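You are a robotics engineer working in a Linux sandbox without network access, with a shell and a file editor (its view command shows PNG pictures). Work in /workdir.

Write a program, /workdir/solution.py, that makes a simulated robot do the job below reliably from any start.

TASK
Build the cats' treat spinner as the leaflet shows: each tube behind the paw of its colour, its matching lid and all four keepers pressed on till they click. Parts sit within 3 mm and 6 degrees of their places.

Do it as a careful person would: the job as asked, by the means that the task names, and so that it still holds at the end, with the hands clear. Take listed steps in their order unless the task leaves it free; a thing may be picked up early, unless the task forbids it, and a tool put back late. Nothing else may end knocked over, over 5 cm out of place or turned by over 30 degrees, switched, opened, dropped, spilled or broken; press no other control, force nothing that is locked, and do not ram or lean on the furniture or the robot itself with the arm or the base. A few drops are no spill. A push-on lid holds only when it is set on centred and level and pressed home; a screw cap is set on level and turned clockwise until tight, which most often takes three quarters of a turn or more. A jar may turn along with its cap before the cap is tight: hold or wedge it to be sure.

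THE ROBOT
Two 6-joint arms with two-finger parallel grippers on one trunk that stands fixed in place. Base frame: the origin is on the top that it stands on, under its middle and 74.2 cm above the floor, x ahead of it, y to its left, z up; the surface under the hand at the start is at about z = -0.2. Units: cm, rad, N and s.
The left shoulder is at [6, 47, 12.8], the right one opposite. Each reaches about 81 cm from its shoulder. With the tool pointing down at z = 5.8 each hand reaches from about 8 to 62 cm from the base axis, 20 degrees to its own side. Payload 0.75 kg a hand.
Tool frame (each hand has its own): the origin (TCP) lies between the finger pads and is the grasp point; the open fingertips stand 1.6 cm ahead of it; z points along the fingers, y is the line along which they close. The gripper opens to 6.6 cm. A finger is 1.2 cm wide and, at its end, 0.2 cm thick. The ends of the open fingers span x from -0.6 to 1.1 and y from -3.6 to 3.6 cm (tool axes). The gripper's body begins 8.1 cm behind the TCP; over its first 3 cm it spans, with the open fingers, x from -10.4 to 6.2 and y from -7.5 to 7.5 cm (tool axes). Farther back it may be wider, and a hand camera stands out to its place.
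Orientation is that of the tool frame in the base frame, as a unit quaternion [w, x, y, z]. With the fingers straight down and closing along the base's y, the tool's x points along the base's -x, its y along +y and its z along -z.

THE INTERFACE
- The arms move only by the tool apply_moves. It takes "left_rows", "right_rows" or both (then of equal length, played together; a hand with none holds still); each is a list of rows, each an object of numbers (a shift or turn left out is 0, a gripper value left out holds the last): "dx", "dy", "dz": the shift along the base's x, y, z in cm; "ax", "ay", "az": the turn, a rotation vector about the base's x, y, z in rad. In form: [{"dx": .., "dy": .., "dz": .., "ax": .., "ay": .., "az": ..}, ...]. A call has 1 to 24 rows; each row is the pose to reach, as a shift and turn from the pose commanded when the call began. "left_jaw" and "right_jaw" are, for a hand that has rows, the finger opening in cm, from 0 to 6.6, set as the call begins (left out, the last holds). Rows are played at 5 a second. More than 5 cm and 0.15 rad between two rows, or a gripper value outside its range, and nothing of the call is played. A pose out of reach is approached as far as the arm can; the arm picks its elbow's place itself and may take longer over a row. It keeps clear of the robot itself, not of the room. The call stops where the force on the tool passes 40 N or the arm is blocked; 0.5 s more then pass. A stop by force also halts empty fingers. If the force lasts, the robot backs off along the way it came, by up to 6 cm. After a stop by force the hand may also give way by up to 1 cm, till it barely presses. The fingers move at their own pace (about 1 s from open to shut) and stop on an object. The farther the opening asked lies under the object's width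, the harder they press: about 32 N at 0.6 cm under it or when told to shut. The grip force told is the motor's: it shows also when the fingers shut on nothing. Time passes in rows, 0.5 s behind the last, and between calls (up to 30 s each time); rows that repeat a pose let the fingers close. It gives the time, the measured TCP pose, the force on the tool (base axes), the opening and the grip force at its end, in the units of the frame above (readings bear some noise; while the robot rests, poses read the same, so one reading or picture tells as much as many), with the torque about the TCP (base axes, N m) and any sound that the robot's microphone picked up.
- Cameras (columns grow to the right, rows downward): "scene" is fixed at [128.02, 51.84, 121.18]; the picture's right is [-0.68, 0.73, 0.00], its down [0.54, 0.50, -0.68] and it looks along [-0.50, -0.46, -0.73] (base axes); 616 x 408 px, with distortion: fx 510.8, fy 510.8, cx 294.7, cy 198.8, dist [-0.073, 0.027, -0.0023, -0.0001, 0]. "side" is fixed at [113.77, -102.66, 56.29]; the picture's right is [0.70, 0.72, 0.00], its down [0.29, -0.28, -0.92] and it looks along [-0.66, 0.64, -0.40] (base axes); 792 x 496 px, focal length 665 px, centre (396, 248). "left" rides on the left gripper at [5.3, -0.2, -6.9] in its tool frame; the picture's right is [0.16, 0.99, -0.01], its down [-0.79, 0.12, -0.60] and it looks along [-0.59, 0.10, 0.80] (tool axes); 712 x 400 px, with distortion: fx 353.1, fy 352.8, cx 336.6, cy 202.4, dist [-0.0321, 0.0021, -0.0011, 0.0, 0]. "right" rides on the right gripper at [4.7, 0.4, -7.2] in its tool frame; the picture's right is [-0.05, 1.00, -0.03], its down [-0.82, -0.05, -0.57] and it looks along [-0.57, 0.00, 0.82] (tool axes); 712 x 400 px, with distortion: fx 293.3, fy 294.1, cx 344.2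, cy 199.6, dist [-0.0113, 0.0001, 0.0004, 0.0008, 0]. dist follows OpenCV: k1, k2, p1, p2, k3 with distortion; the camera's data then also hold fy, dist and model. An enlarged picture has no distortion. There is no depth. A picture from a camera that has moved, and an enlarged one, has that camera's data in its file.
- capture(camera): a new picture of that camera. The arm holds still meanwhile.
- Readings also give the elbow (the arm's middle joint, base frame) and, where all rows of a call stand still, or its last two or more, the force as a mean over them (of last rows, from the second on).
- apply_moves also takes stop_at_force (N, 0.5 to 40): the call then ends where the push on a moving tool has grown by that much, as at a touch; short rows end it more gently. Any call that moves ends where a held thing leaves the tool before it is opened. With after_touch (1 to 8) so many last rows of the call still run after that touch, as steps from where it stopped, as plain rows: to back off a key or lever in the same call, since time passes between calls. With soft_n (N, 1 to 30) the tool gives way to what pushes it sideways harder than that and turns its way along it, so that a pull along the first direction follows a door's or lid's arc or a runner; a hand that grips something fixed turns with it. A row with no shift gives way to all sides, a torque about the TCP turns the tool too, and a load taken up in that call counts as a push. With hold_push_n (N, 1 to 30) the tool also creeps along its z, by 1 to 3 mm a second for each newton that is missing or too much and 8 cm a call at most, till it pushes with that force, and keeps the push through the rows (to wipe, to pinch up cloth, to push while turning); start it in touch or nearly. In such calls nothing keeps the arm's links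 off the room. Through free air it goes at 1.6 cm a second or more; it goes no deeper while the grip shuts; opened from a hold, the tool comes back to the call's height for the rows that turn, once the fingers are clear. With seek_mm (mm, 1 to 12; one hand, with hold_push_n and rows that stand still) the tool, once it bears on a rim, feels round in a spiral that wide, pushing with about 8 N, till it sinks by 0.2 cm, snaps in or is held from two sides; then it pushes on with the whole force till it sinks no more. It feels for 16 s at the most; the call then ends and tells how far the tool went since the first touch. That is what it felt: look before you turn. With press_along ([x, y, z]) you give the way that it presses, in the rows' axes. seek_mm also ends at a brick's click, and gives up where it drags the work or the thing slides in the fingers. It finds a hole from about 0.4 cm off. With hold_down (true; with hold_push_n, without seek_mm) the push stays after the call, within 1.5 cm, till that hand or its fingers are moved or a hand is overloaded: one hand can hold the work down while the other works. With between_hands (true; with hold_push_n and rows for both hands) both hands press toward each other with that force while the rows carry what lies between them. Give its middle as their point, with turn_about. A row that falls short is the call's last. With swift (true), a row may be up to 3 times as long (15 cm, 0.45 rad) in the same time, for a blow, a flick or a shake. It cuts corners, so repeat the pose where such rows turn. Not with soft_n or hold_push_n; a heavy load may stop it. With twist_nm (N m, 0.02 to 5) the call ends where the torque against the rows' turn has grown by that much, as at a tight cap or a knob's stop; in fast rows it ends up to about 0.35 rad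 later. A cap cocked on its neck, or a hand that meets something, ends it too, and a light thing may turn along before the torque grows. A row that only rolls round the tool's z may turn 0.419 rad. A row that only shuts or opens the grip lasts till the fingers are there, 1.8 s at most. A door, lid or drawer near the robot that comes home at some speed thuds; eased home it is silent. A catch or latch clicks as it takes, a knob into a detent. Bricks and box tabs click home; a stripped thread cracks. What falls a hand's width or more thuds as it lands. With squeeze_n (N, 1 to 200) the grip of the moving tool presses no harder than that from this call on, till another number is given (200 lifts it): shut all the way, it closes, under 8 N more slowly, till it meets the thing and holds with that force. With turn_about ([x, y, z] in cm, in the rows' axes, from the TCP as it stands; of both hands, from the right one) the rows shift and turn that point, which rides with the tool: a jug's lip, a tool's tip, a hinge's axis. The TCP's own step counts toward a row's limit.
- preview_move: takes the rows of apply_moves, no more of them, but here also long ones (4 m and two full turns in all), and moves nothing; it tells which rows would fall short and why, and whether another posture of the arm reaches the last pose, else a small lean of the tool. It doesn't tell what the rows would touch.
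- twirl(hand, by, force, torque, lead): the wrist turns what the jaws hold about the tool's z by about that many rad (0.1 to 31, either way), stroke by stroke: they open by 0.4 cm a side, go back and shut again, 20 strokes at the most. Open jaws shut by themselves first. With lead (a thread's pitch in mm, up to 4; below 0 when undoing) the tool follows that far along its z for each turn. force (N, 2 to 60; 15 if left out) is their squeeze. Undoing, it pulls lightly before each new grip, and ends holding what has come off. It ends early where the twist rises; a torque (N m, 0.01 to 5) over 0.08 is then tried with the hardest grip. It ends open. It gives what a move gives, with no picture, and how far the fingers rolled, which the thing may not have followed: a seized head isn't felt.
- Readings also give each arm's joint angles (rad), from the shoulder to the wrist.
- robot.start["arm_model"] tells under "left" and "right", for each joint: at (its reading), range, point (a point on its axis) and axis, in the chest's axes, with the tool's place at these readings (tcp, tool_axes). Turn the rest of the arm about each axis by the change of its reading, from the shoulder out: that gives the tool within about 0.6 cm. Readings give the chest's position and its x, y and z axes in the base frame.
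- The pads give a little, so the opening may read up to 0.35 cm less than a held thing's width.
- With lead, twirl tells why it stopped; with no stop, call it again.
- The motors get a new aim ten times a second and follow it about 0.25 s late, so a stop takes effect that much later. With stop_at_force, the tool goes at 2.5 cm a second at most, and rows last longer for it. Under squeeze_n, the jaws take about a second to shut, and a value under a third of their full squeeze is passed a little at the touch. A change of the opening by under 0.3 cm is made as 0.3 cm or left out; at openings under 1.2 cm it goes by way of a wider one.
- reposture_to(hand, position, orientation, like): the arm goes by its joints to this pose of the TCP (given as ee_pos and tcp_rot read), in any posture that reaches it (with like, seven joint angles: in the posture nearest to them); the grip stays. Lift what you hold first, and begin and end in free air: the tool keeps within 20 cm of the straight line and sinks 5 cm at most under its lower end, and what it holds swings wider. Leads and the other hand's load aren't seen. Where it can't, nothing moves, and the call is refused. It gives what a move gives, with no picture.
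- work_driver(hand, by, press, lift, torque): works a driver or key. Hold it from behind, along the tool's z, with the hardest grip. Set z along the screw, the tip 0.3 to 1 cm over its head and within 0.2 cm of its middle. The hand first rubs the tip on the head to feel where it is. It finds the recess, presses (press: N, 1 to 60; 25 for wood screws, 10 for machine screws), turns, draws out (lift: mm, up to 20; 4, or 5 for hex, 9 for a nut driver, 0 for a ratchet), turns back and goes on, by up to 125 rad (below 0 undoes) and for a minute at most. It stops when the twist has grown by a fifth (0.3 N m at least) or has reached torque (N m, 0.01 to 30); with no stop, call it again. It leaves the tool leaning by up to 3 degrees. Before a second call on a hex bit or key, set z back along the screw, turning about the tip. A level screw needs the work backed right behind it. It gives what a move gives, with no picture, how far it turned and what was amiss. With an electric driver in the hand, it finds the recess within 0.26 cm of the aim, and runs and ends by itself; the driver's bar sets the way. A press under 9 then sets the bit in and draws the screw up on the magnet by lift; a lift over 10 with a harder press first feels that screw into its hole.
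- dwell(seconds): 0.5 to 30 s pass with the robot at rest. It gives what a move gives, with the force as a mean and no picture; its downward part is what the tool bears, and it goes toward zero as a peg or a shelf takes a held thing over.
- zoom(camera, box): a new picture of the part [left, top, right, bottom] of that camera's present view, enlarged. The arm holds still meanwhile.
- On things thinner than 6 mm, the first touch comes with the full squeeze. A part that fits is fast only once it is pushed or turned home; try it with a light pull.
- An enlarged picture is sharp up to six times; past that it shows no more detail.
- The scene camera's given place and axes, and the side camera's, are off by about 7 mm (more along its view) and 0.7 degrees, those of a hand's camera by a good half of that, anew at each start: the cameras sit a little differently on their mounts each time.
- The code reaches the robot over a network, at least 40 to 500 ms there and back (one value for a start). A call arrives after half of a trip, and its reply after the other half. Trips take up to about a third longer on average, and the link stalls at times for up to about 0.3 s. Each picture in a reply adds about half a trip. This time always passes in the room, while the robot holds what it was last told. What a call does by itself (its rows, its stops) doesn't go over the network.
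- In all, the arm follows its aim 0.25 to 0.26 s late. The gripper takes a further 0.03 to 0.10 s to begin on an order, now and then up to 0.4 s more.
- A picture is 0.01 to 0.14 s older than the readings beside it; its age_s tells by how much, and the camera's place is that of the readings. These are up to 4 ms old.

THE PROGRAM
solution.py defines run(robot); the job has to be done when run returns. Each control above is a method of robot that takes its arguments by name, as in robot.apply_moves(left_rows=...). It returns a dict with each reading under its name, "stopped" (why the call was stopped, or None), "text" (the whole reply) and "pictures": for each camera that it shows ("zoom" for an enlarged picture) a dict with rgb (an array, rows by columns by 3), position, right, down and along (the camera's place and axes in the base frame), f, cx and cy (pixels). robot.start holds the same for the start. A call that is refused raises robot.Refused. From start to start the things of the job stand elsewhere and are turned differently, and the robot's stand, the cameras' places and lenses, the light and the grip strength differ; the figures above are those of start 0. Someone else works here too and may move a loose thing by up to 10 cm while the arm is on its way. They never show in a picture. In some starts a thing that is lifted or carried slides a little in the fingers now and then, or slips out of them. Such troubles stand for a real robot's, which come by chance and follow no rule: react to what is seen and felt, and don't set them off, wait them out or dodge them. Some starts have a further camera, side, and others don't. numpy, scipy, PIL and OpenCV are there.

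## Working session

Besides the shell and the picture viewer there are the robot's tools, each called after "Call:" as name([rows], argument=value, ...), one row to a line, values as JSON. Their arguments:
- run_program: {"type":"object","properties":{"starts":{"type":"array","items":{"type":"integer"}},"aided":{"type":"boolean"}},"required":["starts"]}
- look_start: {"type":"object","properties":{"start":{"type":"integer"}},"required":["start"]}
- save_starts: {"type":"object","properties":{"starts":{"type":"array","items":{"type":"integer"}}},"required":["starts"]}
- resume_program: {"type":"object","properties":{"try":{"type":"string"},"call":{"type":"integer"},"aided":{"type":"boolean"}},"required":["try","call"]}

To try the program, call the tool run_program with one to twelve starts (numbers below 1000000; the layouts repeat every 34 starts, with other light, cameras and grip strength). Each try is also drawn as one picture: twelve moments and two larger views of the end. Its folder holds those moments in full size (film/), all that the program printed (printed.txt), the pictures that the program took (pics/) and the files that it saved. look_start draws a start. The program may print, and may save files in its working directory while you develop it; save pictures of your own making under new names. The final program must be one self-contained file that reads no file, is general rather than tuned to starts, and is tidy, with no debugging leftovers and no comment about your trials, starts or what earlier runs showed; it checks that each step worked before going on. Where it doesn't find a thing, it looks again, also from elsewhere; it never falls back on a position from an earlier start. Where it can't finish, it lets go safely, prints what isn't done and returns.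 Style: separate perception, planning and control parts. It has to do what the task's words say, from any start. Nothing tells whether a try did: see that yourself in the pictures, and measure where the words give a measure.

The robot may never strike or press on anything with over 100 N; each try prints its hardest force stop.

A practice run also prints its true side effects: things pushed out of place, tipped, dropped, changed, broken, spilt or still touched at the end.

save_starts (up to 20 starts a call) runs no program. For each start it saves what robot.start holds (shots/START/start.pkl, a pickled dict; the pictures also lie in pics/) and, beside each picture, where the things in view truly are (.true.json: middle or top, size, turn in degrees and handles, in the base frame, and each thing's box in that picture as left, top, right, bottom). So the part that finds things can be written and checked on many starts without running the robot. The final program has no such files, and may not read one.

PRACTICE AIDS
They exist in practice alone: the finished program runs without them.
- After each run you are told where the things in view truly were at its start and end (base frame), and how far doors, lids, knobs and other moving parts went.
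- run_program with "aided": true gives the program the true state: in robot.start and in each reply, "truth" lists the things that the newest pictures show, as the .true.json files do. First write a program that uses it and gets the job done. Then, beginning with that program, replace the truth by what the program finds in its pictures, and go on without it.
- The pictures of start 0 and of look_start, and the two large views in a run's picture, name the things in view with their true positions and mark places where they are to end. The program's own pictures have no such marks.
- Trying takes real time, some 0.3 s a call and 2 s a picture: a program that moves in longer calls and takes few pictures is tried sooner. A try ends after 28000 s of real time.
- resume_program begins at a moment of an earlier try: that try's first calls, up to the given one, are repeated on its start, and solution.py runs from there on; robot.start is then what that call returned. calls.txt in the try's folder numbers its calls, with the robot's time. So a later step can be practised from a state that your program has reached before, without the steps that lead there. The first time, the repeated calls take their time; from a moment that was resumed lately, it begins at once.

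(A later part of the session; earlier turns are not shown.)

View /workdir/view/a.jpg

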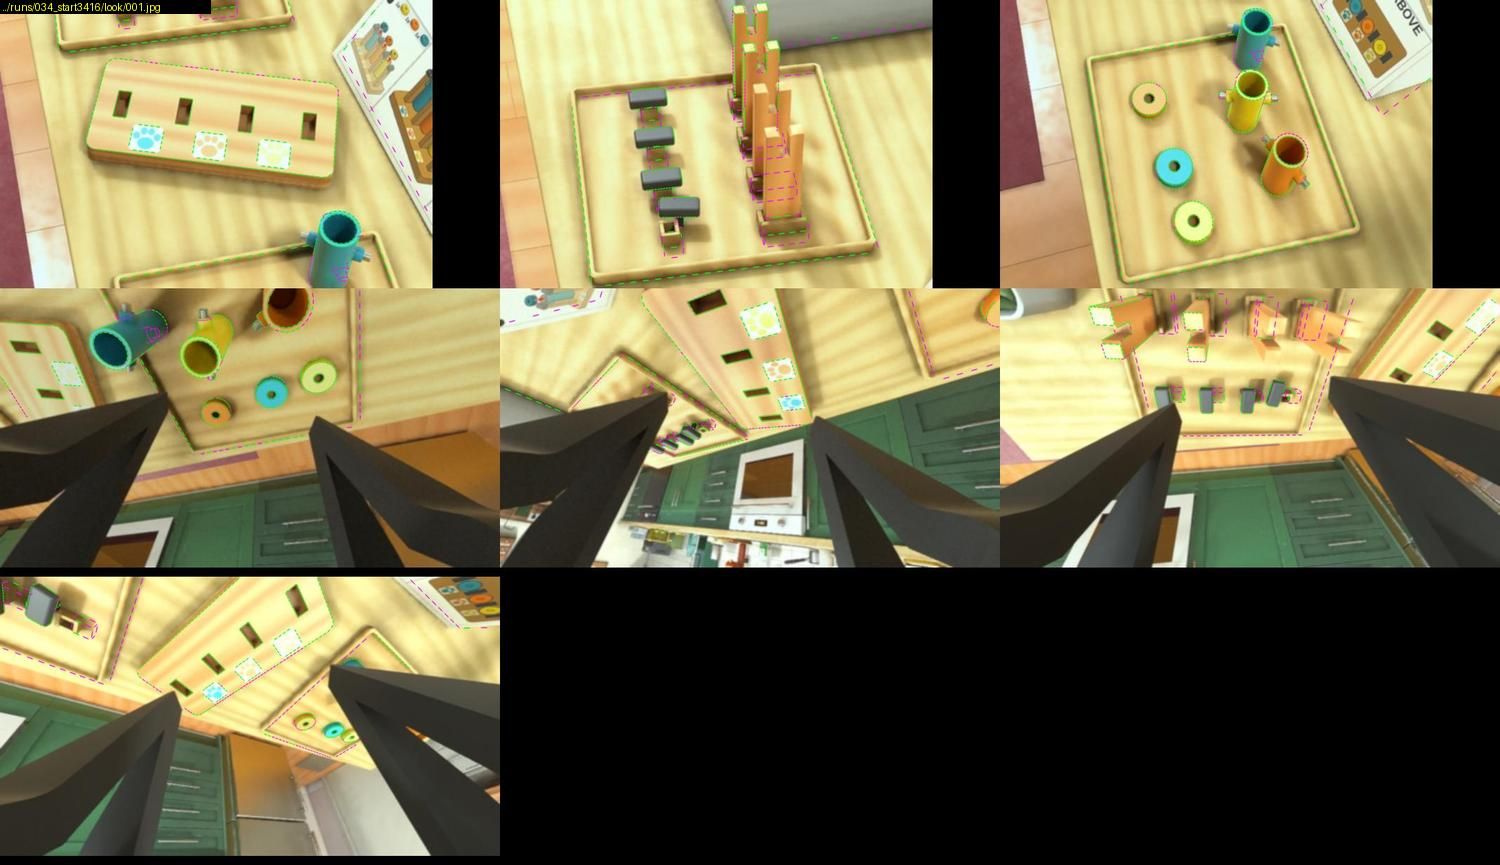

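```bash
cd /workdir; wc -l src/*; cat src/00_head* src/10_geometry* src/15_kin* src/20_shapes*
```

```text
    16 src/00_head.py
   275 src/10_geometry.py
    81 src/15_kinematics.py
   196 src/20_shapes.py
   294 src/30_vision.py
   179 src/35_robot_model.py
   467 src/40_scene.py
   530 src/50_planning.py
   136 src/60_drive.py
   275 src/70_skills.py
   215 src/80_job.py
  2664 total
"""Builds the cats' treat spinner in the leaflet's order: uprights, tubes, keepers, lids.

Perception fits edge models of the parts to the pictures of all cameras. Planning picks
a hand, a grasp and a free way for each part. Control guides the part by sight until it
is over its seat, then feels it in and presses it home. Units are cm, rad, N and s.
"""
import contextlib
import copy
import itertools
from dataclasses import dataclass

import cv2
import numpy as np
from scipy.ndimage import gaussian_filter1d
from scipy.spatial import ConvexHull
from scipy.spatial.transform import Rotation
# ======================================================================================
# Geometry
# ======================================================================================

X, Y, Z = np.eye(3)
DEG = np.pi / 180


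def unit(vectors):
    return vectors / np.maximum(np.linalg.norm(vectors, axis=-1, keepdims=True), 1e-9)


def length(vectors):
    return np.linalg.norm(vectors, axis=-1)


def dots(a, b):
    return np.sum(a * b, axis=-1)


def wrap(angle, period=2 * np.pi):
    return (angle + period / 2) % period - period / 2


def ramp(value, zero, one):
    return np.clip((value - zero) / (one - zero), 0, 1)


def turn(vector):
    return cv2.Rodrigues(np.asarray(vector, float))[0]


def turn_vector(matrix):
    return Rotation.from_matrix(matrix).as_rotvec()


def pose(place=(0, 0, 0), axes=None):
    result = np.eye(4)
    result[:3, 3] = place
    if axes is not None:
        result[:3, :3] = axes
    return result


def inverse(frame):
    return pose(-frame[:3, :3].T @ frame[:3, 3], frame[:3, :3].T)


def shifted(frame, shift):
    return pose(frame[:3, 3] + shift, frame[:3, :3])


def carry(frame, points):
    return np.asarray(points) @ frame[:3, :3].T + frame[:3, 3]


def from_twist(twist):
    return pose(twist[:3], turn(twist[3:6]))


def to_twist(frame):
    return np.r_[frame[:3, 3], turn_vector(frame[:3, :3])]


def difference(start, end):
    """The shift and turn, in base axes, that lead from one pose to another."""
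    return np.r_[end[:3, 3] - start[:3, 3], turn_vector(end[:3, :3] @ start[:3, :3].T)]


def moved(frame, step):
    return pose(frame[:3, 3] + step[:3], turn(step[3:]) @ frame[:3, :3])


def heading(vector):
    return np.arctan2(vector[1], vector[0])


def lean(frame):
    return np.arccos(np.clip(frame[2, 2], -1, 1))


class Shape:
    """A rigid thing as convex solids and as short pieces of the edges that show on it.

    A piece of edge has a point, a direction, the normals of the two faces that meet in
    it, the radius with which it is rounded, its length, a weight and the thing's tone.
    """

    def __init__(self, tone, step):
        self.tone, self.step = tone, step
        self.pieces, self.solids, self.skin = [], [], []

    def piece(self, point, along, faces, size, radius=0.0, weight=1.0, tone=None):
        tone = TONES.index(tone or self.tone)
        self.pieces.append(np.r_[point, along, faces[0], faces[1], radius, size, weight, tone])

    def line(self, start, end, faces, step=None, **style):
        start, span = np.array(start, float), np.subtract(end, start)
        count = max(1, round(length(span) / (step or self.step)))
        for share in (np.arange(count) + 0.5) / count:
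            self.piece(start + share * span, unit(span), faces, length(span) / count, **style)

    def ring(self, centre, axis, radius, hole=False, arc=(0, 2 * np.pi), **style):
        """The rim of a disc or of a hole that faces along the axis."""
        first = X if abs(axis[0]) < 0.5 else Y
        second = np.cross(np.abs(axis), first)
        span = arc[1] - arc[0]
        count = max(round(span * radius / self.step), round(span * 1.6))
        for angle in arc[0] + span * (np.arange(count) + 0.5) / count:
            out = np.cos(angle) * first + np.sin(angle) * second
            self.piece(centre + radius * out, np.cross(axis, out), (axis, -out if hole else out),
                       span * radius / count, **style)

    def outline(self, centre, size, corner=0.0, kind="rim", up=Z, **style):
        """A level rectangle with round corners: a rim, the rim of a hole or a print."""
        centre, half = np.array(centre, float), np.r_[size, 0] / 2
        for out in (X, Y, -X, -Y):
            along = np.cross(Z, out)
            reach = along * (abs(along @ half) - corner)
            side = {"rim": out, "hole": -out, "print": 0.01 * out - up}[kind]
            self.line(centre + out * half - reach, centre + out * half + reach, (up, side), **style)
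            if corner and kind == "rim" and "radius" not in style:
                arc = (heading(out), heading(out) + np.pi / 2)
                self.ring(centre + (out + along) * (half - corner), up, corner, arc=arc, **style)

    def block(self, centre, size, axes=np.eye(3)):
        """A solid box without edges."""
        normals = np.r_[axes.T, -axes.T]
        self.solids.append(np.c_[normals, normals @ centre + np.tile(size, 2) / 2])
        grid = [np.linspace(-side / 2, side / 2, 2 + int(side / (3 * self.step))) for side in size]
        self.skin.extend(centre + axes @ point for point in itertools.product(*grid))

    def hull(self, corners):
        """A convex solid without edges."""
        hull = ConvexHull(corners)
        self.solids.append(np.unique(hull.equations.round(6), axis=0) * (1, 1, 1, -1))
        self.skin.extend(np.array(corners, float))

    def box(self, centre, size, radius=0.0, **style):
        self.block(centre, np.array(size) - 0.6 * radius)
        half = np.array(size) / 2 - radius
        for along, first, second in ((X, Y, Z), (Y, Z, X), (Z, X, Y)):
            for a, b in itertools.product((first, -first), (second, -second)):
                middle = centre + (a + b) * half
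                self.line(middle - along * half, middle + along * half, (a, b),
                          radius=radius, **style)

    def cylinder(self, start, end, radius, rims=(True, True), **style):
        start, end = np.array(start, float), np.array(end, float)
        axis = unit(end - start)
        first = X if abs(axis[0]) < 0.5 else Y
        round_about = np.array([turn(axis * k * np.pi / 6) @ first for k in range(12)])
        for k in range(0, 12, 3):
            self.line(start, end, (round_about[k], round_about[k - 3]), radius=radius, **style)
        for shown, centre, out in zip(rims, (start, end), (-axis, axis)):
            if shown:
                self.ring(centre, out, radius, **style)
        walls = np.c_[round_about, round_about @ start + 0.975 * radius]
        self.solids.append(np.r_[walls, [np.r_[axis, axis @ end], np.r_[-axis, -axis @ start]]])
        for centre in np.linspace(start, end, 2 + int(length(end - start) / 2)):
            self.skin.extend(centre + radius * round_about[::1 if radius > 1 else 3])

    def finish(self):
        self.pieces = np.array(self.pieces).reshape(-1, 16)
        self.first_planes = np.cumsum([0] + [len(solid) for solid in self.solids[:-1]])
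        self.planes = np.vstack(self.solids)
        self.skin = np.array(self.skin)
        self.low, self.high = self.skin.min(axis=0), self.skin.max(axis=0)
        return self

    def distance(self, points):
        """A lower bound on how far the points lie outside the thing."""
        gaps = points @ self.planes[:, :3].T - self.planes[:, 3]
        return np.maximum.reduceat(gaps, self.first_planes, axis=-1).min(axis=-1)

    def hides(self, points, eye, margin):
        """Which of the points the thing, grown by the margin, hides from the eye."""
        gaps = self.planes[:, 3] + margin - points @ self.planes[:, :3].T
        rates = (eye - points) @ self.planes[:, :3].T
        shares = gaps / np.where(np.abs(rates) < 1e-9, 1e-9, rates)
        enter = np.maximum.reduceat(np.where(rates < 0, shares, 0), self.first_planes, axis=1)
        leave = np.minimum.reduceat(np.where(rates < 0, 1, shares), self.first_planes, axis=1)
        return np.any(np.maximum(enter, 0) < np.minimum(leave, 1), axis=1)


class Frame:
    """A pose within a parent frame, with what is believed of it ahead of the next look.

    The belief is a mean and a covariance over shift, turn (own axes) and relative size.
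    """

    def __init__(self, local=None, parent=None):
        self.parent, self.size = parent, 1.0
        self.believe(np.eye(4) if local is None else local, 0, 0)

    def believe(self, local, shift, twist, size=0.0):
        """Sets the pose; the spreads of its shift and turn are given in the parent's axes."""
        self.local, self.mean, self.mean_size = local.copy(), local.copy(), self.size
        self.cov = np.zeros((7, 7))
        for first, spread in ((0, shift), (3, twist)):
            root = local[:3, :3].T * spread
            self.cov[first:first + 3, first:first + 3] = root @ root.T
        self.cov[6, 6] = size ** 2
        self.cov += 1e-12 * np.eye(7)
        self.fitted_cov = self.cov.copy()

    def attach(self, parent, world):
        self.parent = parent
        self.believe(inverse(parent.world) @ world, 0, 0)

    def nudge(self, step):
        self.local = self.local @ from_twist(step)
        self.size *= np.exp(step[6])

    def offset(self):
        return np.r_[to_twist(inverse(self.mean) @ self.local), np.log(self.size / self.mean_size)]

    def lineage(self):
        return [self] + (self.parent.lineage() if self.parent else [])

    @property
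    def world(self):
        return self.parent.world @ self.local if self.parent else self.local

    @property
    def place(self):
        return self.world[:3, 3]


class Body(Frame):
    """A frame with a shape.

    Its margin is how much it is grown where it hides others. Its gauge, if it has one, is
    the body whose size it shares.
    """

    def __init__(self, kind, shape, local=None, parent=None, size=1.0, margin=-0.04, gauge=None):
        self.gauge = gauge
        super().__init__(local, parent)
        self.kind, self.shape, self.margin = kind, shape, margin
        self.size = self.mean_size = size

    @property
    def size(self):
        return (self.gauge or self).own_size

    @size.setter
    def size(self, size):
        self.own_size = size

    @property
    def centre(self):
        return carry(self.world, self.size * (self.shape.low + self.shape.high) / 2)

    def twin(self, local):
        return Body(self.kind, self.shape, local, self.parent, self.size, gauge=self.gauge)

    def resting(self, rest, spot, step):
        """Poses in which the body lies in this way on a spot, turned in steps of degrees."""
        local = pose(self.size * rest[:3, 3], rest[:3, :3])
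        local[:2, 3] -= carry(local, self.size * (self.shape.low + self.shape.high) / 2)[:2]
        span = 360 / SYMMETRY[self.kind] if abs(rest[2, 2]) > 0.99 else 360
        return [pose(spot, turn(Z * angle * DEG)) @ local for angle in np.arange(0, span, step)]

    def skin(self):
        return carry(self.world, self.size * self.shape.skin)

    def own(self, points):
        return carry(inverse(self.world), points) / self.size

    def distance(self, points):
        return self.size * self.shape.distance(self.own(points))

    def hides(self, points, eye):
        return self.shape.hides(self.own(points), self.own(eye), self.margin)
# ======================================================================================
# Kinematics
# ======================================================================================

SHOULDERS = {"left": np.array([6, 47, 12.81]), "right": np.array([6, -47, 12.81])}
WORK_CENTRE = 50 * X
READING_SIGNS = {"left": np.array([-1, 1, 1, -1, 1, -1]), "right": np.ones(6)}
LINKS = ((Z, 0 * Z), (Y, 5.955 * X + 30 * Z), (Y, 30 * Z), (Z, 0 * Z), (Y, 0 * Z), (Z, 19.977 * Z))
LEVERS = np.array([55, 55, 40, 20, 22, 12])
JOINT_RANGES = np.array([[-3.0, -1.75, 0.45, -3.0, 0.2, -3.0], [3.0, 1.21, 2.62, 3.0, 2.15, 3.0]])


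def turns(axis, angles):
    cross, angles = np.cross(np.eye(3), axis), np.asarray(angles)[..., None, None]
    return np.eye(3) + np.sin(angles) * cross + (1 - np.cos(angles)) * (cross @ cross)


def link_poses(side, joints):
    """The pose of each link's far end, for one set of joint angles or for many."""
    frame, frames = pose(SHOULDERS[side]), []
    for (axis, span), angles in zip(LINKS, np.moveaxis(joints, -1, 0)):
        link = np.tile(np.eye(4), np.shape(angles) + (1, 1))
        link[..., :3, :3] = turns(axis, angles)
        frame = frame @ link @ pose(span)
        frames.append(frame)
    return frames


def tool_pose(side, joints):
    return link_poses(side, joints)[-1]


def joint_rates(side, joints, point):
    """How a point of the hand shifts, and how the hand turns, with each joint."""
    frames = link_poses(side, joints)
    axes = np.array([frame[:3, :3] @ axis for frame, (axis, _) in zip(frames, LINKS)])
    pivots = np.array([carry(frame, -span) for frame, (_, span) in zip(frames, LINKS)])
    return np.c_[np.cross(axes, point - pivots), axes].T


def solve_joints(side, tools):
    """Joint angles for tool poses, with the elbow up; a pose too far off stretches the arm."""
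    upper, fore, hand = (length(LINKS[k][1]) for k in (1, 2, 5))
    crook = np.arctan2(LINKS[1][1][0], LINKS[1][1][2])
    x, y, z = np.moveaxis(tools[..., :3, 3] - hand * tools[..., :3, 2] - SHOULDERS[side], -1, 0)
    cosine = (x * x + y * y + z * z - upper ** 2 - fore ** 2) / (2 * upper * fore)
    bend, waist = np.arccos(np.clip(cosine, -1, 1)), np.arctan2(y, x)
    pitch = (np.arctan2(np.hypot(x, y), z)
             - np.arctan2(fore * np.sin(bend), upper + fore * np.cos(bend)))
    wrist = turns(Y, -pitch - bend) @ turns(Z, -waist) @ tools[..., :3, :3]
    return np.stack([waist, pitch - crook, bend + crook,
                     np.arctan2(wrist[..., 1, 2], wrist[..., 0, 2]),
                     np.arccos(np.clip(wrist[..., 2, 2], -1, 1)),
                     np.arctan2(wrist[..., 2, 1], -wrist[..., 2, 0])], axis=-1)


def joint_room(joints):
    """How far the joint that is nearest to an end of its range still is from it."""
    return np.minimum(joints - JOINT_RANGES[0], JOINT_RANGES[1] - joints).min(axis=-1)


def within_range(joints, room=0.0):
    return np.clip(joints, JOINT_RANGES[0] + room, JOINT_RANGES[1] - room)


def nearest_joints(side, tool):
    """Joints within range for a tool pose; if need be, the tool leans to get to its place."""
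    joints, weights = solve_joints(side, tool), np.repeat((1, 6), 3)
    free = joints == within_range(joints)
    for _ in range(0 if free.all() else 5):
        joints = within_range(joints)
        here = tool_pose(side, joints)
        rates = weights[:, None] * joint_rates(side, joints, here[:3, 3]) * free
        miss = weights * difference(here, tool)
        joints = joints + np.linalg.solve(rates.T @ rates + np.eye(6), rates.T @ miss)
    return within_range(joints)


def tilted_tool(place, azimuth, tilt):
    """A tool pose whose fingers point down and, by the tilt, toward the azimuth."""
    return pose(place, turns(Z, azimuth) @ turns(Y, np.pi - tilt))
# ======================================================================================
# The things: their shapes at size 1 (the kit's true size is measured on the board)
# ======================================================================================

COLOURS = ("teal", "orange", "yellow")
WARM = COLOURS[1:]
TONES = ("any", "dim", "dark", "pale", "wood") + COLOURS
HUES = {  # the range of the hue in degrees, as it is in the shade, and the least saturation
    "wood": (-4, 44, 0.22), "teal": (115, 210, 0.25), **dict.fromkeys(WARM, (0, 66, 0.3))}

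BOARD_SIZE, BOARD_TOP, SOCKET_FLOOR, PITCH, PAW_ROW = (27.0, 13.0), 2.6, 0.86, 7.0, -4.28
UPRIGHT_SIZE, SLOT_WIDTH, SLOT_DEPTH = (1.4, 3.6, 13.0), 0.95, 2.8
TUBE_RADIUS, TUBE_HEIGHT, AXLE_HEIGHT, PIN_RADIUS = 1.85, 10.0, 6.6, 0.4
CAP_SIZE, TONGUE_SIZE = (2.0, 4.2, 1.3), (1.2, 0.84, 1.6)
LID_RADIUS, LID_HEIGHT, LID_DEPTH = 2.23, 1.3, 0.95
TRAY_SIDE, TRAY_FLOOR = 29.0, 0.53


def board_shape():
    shape = Shape("wood", 0.6)
    for cut in ((0, 2, 0), (2, 0, 0), (0.8, 0.8, 0)):
        shape.block(Z * BOARD_TOP / 2, np.r_[BOARD_SIZE, BOARD_TOP] - cut)
    shape.outline(Z * BOARD_TOP, BOARD_SIZE, 1.3)
    for k in range(4):
        shape.outline(((k - 1.5) * PITCH, 0, BOARD_TOP), (1.5, 3.67), kind="hole", step=0.45)
    for k in range(3):
        shape.outline(((k - 1) * PITCH, PAW_ROW, BOARD_TOP + 0.02), (3.46, 3.46), 0.4,
                      kind="print", tone="pale")
    return shape.finish()


def upright_shape():
    """The origin is under the foot; x runs through the slot."""
    shape = Shape("wood", 0.45)
    thick, wide, high = UPRIGHT_SIZE
    floor, bevel, prong = high - SLOT_DEPTH, 0.18, (wide - SLOT_WIDTH) / 2
    shape.block(Z * floor / 2, (thick, wide, floor))
    shape.outline((0, 0, 0), (thick, wide), up=-Z)
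    for face in (X, -X):
        bottom = face * thick / 2 + Z * floor
        shape.line(bottom - Y * SLOT_WIDTH / 2, bottom + Y * SLOT_WIDTH / 2, (face, Z), step=0.3)
    for end in (Y, -Y):
        shape.block(end * (wide - prong) / 2 + Z * (floor + SLOT_DEPTH / 2 - 0.05),
                    (thick, prong, SLOT_DEPTH - 0.1))
        outer, inner = end * wide / 2 + Z * high, end * (SLOT_WIDTH / 2 + bevel) + Z * high
        shape.line(outer - X * thick / 2, outer + X * thick / 2, (end, Z), step=0.3)
        shape.line(inner - X * thick / 2, inner + X * thick / 2, (Z, unit(Z - end)), weight=0.5)
        for face in (X, -X):
            corner = face * (thick / 2 - 0.05) + end * (wide / 2 - 0.05)
            shape.line(corner, corner + Z * high, (face, end), radius=0.05)
            cheek = face * thick / 2 + end * SLOT_WIDTH / 2
            shape.line(cheek + Z * floor, cheek + Z * (high - bevel), (face, -end))
            shape.line(inner + face * thick / 2, outer + face * thick / 2, (face, Z), step=0.3)
    return shape.finish()


def tube_shape(colour):
    """The origin is in the middle of the axle, which runs along x."""
    shape = Shape(colour, 0.45)
    mouth = Z * (TUBE_HEIGHT - AXLE_HEIGHT)
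    shape.cylinder(-Z * AXLE_HEIGHT, mouth, TUBE_RADIUS, (False, False))
    shape.ring(-Z * (AXLE_HEIGHT - 0.03), -Z, TUBE_RADIUS - 0.02)
    shape.ring(mouth, Z, TUBE_RADIUS + 0.05)
    shape.ring(mouth, Z, 1.55, hole=True)
    shape.step = 0.28
    for out in (X, -X):
        shape.cylinder(out * TUBE_RADIUS, out * 2.65, 0.7, (False, True))
        shape.cylinder(out * 2.65, out * 3.45, PIN_RADIUS, (False, True), tone="any")
    return shape.finish()


def keeper_shape():
    """The origin is where the tongue leaves the cap; y runs along the cap."""
    shape = Shape("dark", 0.3)
    shape.box(Z * CAP_SIZE[2] / 2, CAP_SIZE, 0.32)
    shape.box(-Z * (TONGUE_SIZE[2] / 2 - 0.15), np.add(TONGUE_SIZE, 0.3 * Z), 0.2)
    return shape.finish()


def lid_shape(colour):
    """The origin is in the middle of the open underside."""
    shape = Shape(colour, 0.4)
    shape.cylinder((0, 0, 0), Z * (LID_HEIGHT - 0.08), LID_RADIUS, (False, False))
    shape.ring(Z * 0.02, -Z, LID_RADIUS - 0.05)
    shape.ring(Z * (LID_HEIGHT - 0.02), Z, LID_RADIUS - 0.05)
    shape.ring(Z * LID_HEIGHT, Z, 0.63, hole=True)
    shape.ring(Z * 0, -Z, 1.98, hole=True)
    return shape.finish()


def tray_shape(holders):
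    shape, side = Shape("wood", 1.2), TRAY_SIDE
    shape.block(Z * (TRAY_FLOOR - 0.1) / 2, (side - 0.3, side - 0.3, TRAY_FLOOR - 0.1))
    for out in (X, Y, -X, -Y):
        along = np.cross(Z, out)
        crest, half = out * (side / 2 - 0.28) + Z * 1.2, along * (side / 2 - 1)
        shape.block(out * (side / 2 - 0.28) + Z * 0.7, np.abs(0.4 * out + side * along) + Z * 1.4)
        for face in (out, -out):
            shape.line(crest - half, crest + half, (Z, face), radius=0.28, weight=0.25)
    if holders:
        for y in (-9.6, -3.2, 3.2, 9.6):
            for x, size in ((-5.55, (4.6, 2.4, 1.8)), (5.97, (1.9, 2.2, 1.6))):
                shape.box(np.array([x, y, 0.5 + size[2] / 2]), size, 0.1, weight=0.25)
    return shape.finish()


def leaflet_shape():
    """The origin is under the middle of the front edge; the leaflet faces along x."""
    shape = Shape("pale", 2.0)
    rise = np.array([-12.6, 0, 25.2])
    up, front = unit(rise), unit(np.cross(Y, rise))
    shape.hull([corner + 20 * out for corner in (0 * X, rise, -18.4 * X) for out in (Y, -Y)])
    shape.line(rise - 20 * Y, rise + 20 * Y, (front, 0.01 * up - front))
    shape.line(0.2 * Z - 20 * Y, 0.2 * Z + 20 * Y, (front, -0.01 * up - front))
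    for out in (Y, -Y):
        shape.line(20 * out, 20 * out + rise, (front, 0.01 * out - front))
    return shape.finish()


def basket_shape():
    shape, size = Shape("pale", 2.0), (29.5, 22.5)
    shape.block(Z * 4.6, np.r_[size, 9.2] - 0.1)
    shape.outline(Z * 9.2, size, 2.5, kind="print")
    shape.outline(Z * 0.3, size, 2.5, up=-Z, radius=0.0, weight=0.5)
    return shape.finish()


FINGER_TIP, WIDEST = 1.6, 6.6
PAD = 1.0 * Z


def finger_shape(side):
    """In tool axes, with the origin moved along y to the fingertip's inner face."""
    shape = Shape("dim", 0.25)
    mirror = np.array([1, side, 1])
    sections = (  # z, then x near the camera, x away from it and y of the inner and outer face
        (FINGER_TIP, (0.5, -0.5, 0.0), (0.5, -0.5, 0.15)),
        (-3.4, (2.05, -2.33, 0.5), (1.52, -2.0, 2.35)),
        (-4.9, (2.85, -2.85, 0.65), (2.75, -2.8, 2.8)),
        (-6.1, (2.8, -2.85, 0.75), (2.8, -2.85, 2.85)),
        (-7.6, (2.1, -2.1, 0.75), (2.1, -2.1, 2.85)))
    loops = [np.array([(face[k], face[2], z) for k in (0, 1) for face in faces]) * mirror
             for z, *faces in sections]
    for front, back in zip(loops, loops[1:]):
        shape.hull(np.r_[front, back])
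    between = np.linspace(loops[0], loops[1], 7)
    shape.skin.extend(between[1:-1].reshape(-1, 3))
    near_in, near_out, far_in, _ = loops[0]
    shape.line(near_out, between[4, 1], (unit(X + 0.3 * Z), unit(side * Y + 0.45 * Z)))
    shape.line(far_in, between[5, 2], (unit(0.3 * Z - X), -side * Y))
    shape.line(far_in, near_in, (Z, -side * Y), step=0.15)
    shape.line(near_in, near_out, (Z, X), step=0.1)
    return shape.finish()


def palm_shape(lens):
    """The rail, the housings, the wrist and the hand camera behind its lens, in tool axes."""
    shape = Shape("dark", 0.55)
    for centre, size in (((0, 0, -9.1), (4.4, 15, 3)), ((-0.6, 0, -12.2), (6, 5.4, 4)),
                         ((-7, 0, -12), (7, 5.4, 4.4)), ((0, 0, -18), (5.4, 5.6, 8))):
        shape.block(np.array(centre, float), size)
    shape.block(carry(lens, -1.45 * Z), (1.7, 1.7, 1.7), lens[:3, :3])
    return shape.finish()


def link_shape(root, end):
    """A link as a wedge between two sections, each given as least x, most x, half width and z."""
    shape = Shape("dark", 1.2)
    loops = [[(x, y * half, z) for x in (low, (low + high) / 2, high) for y in (-1, 0, 1)]
             for low, high, half, z in (root, end)]
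    shape.hull(np.vstack(loops))
    shape.skin.extend(np.linspace(*loops, 11)[1:-1].reshape(-1, 3))
    return shape.finish()


TRUNK = Body("trunk", link_shape((-10, 10, 12, 0), (-10, 10, 12, 70)))
LINK_SHAPES = {1: link_shape((-8, -4, 4.5, -32), (-7.5, 2.2, 5, 2.3)),
               2: link_shape((-2, 2, 4.8, -32), (-2.3, 2.3, 3, 2))}


def rest(height, axis=X, angle=0):
    return pose(height * Z, turn(axis * angle * DEG))


RESTS = {  # how parts can lie on a floor: as in the spinner, on their sides, and otherwise
    "upright": [rest(0), rest(0.7, Y, 90), rest(1.8, X, 90)],
    "tube": [rest(AXLE_HEIGHT), rest(TUBE_RADIUS, X, 90), rest(TUBE_HEIGHT - AXLE_HEIGHT, X, 180)],
    "keeper": [rest(TONGUE_SIZE[2]), rest(1.0, Y, 90), rest(1.3, X, 180), rest(1.35, X, 45),
               rest(2.1, X, 90)],
    "lid": [rest(0), rest(LID_RADIUS, X, 90), rest(LID_HEIGHT, X, 180)]}
PRESSED = ("keeper", "lid")
SYMMETRY = {"board": 1, "upright": 2, "tube": 2, "keeper": 2, "lid": 24}
KIT = {  # kind, shape and number of the parts that are laid out on each side of the board
    "right": [("upright", upright_shape(), 4), ("keeper", keeper_shape(), 4)],
    "left": [(kind, shape(colour), 1) for kind, shape in (("tube", tube_shape), ("lid", lid_shape))
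             for colour in COLOURS]}
```

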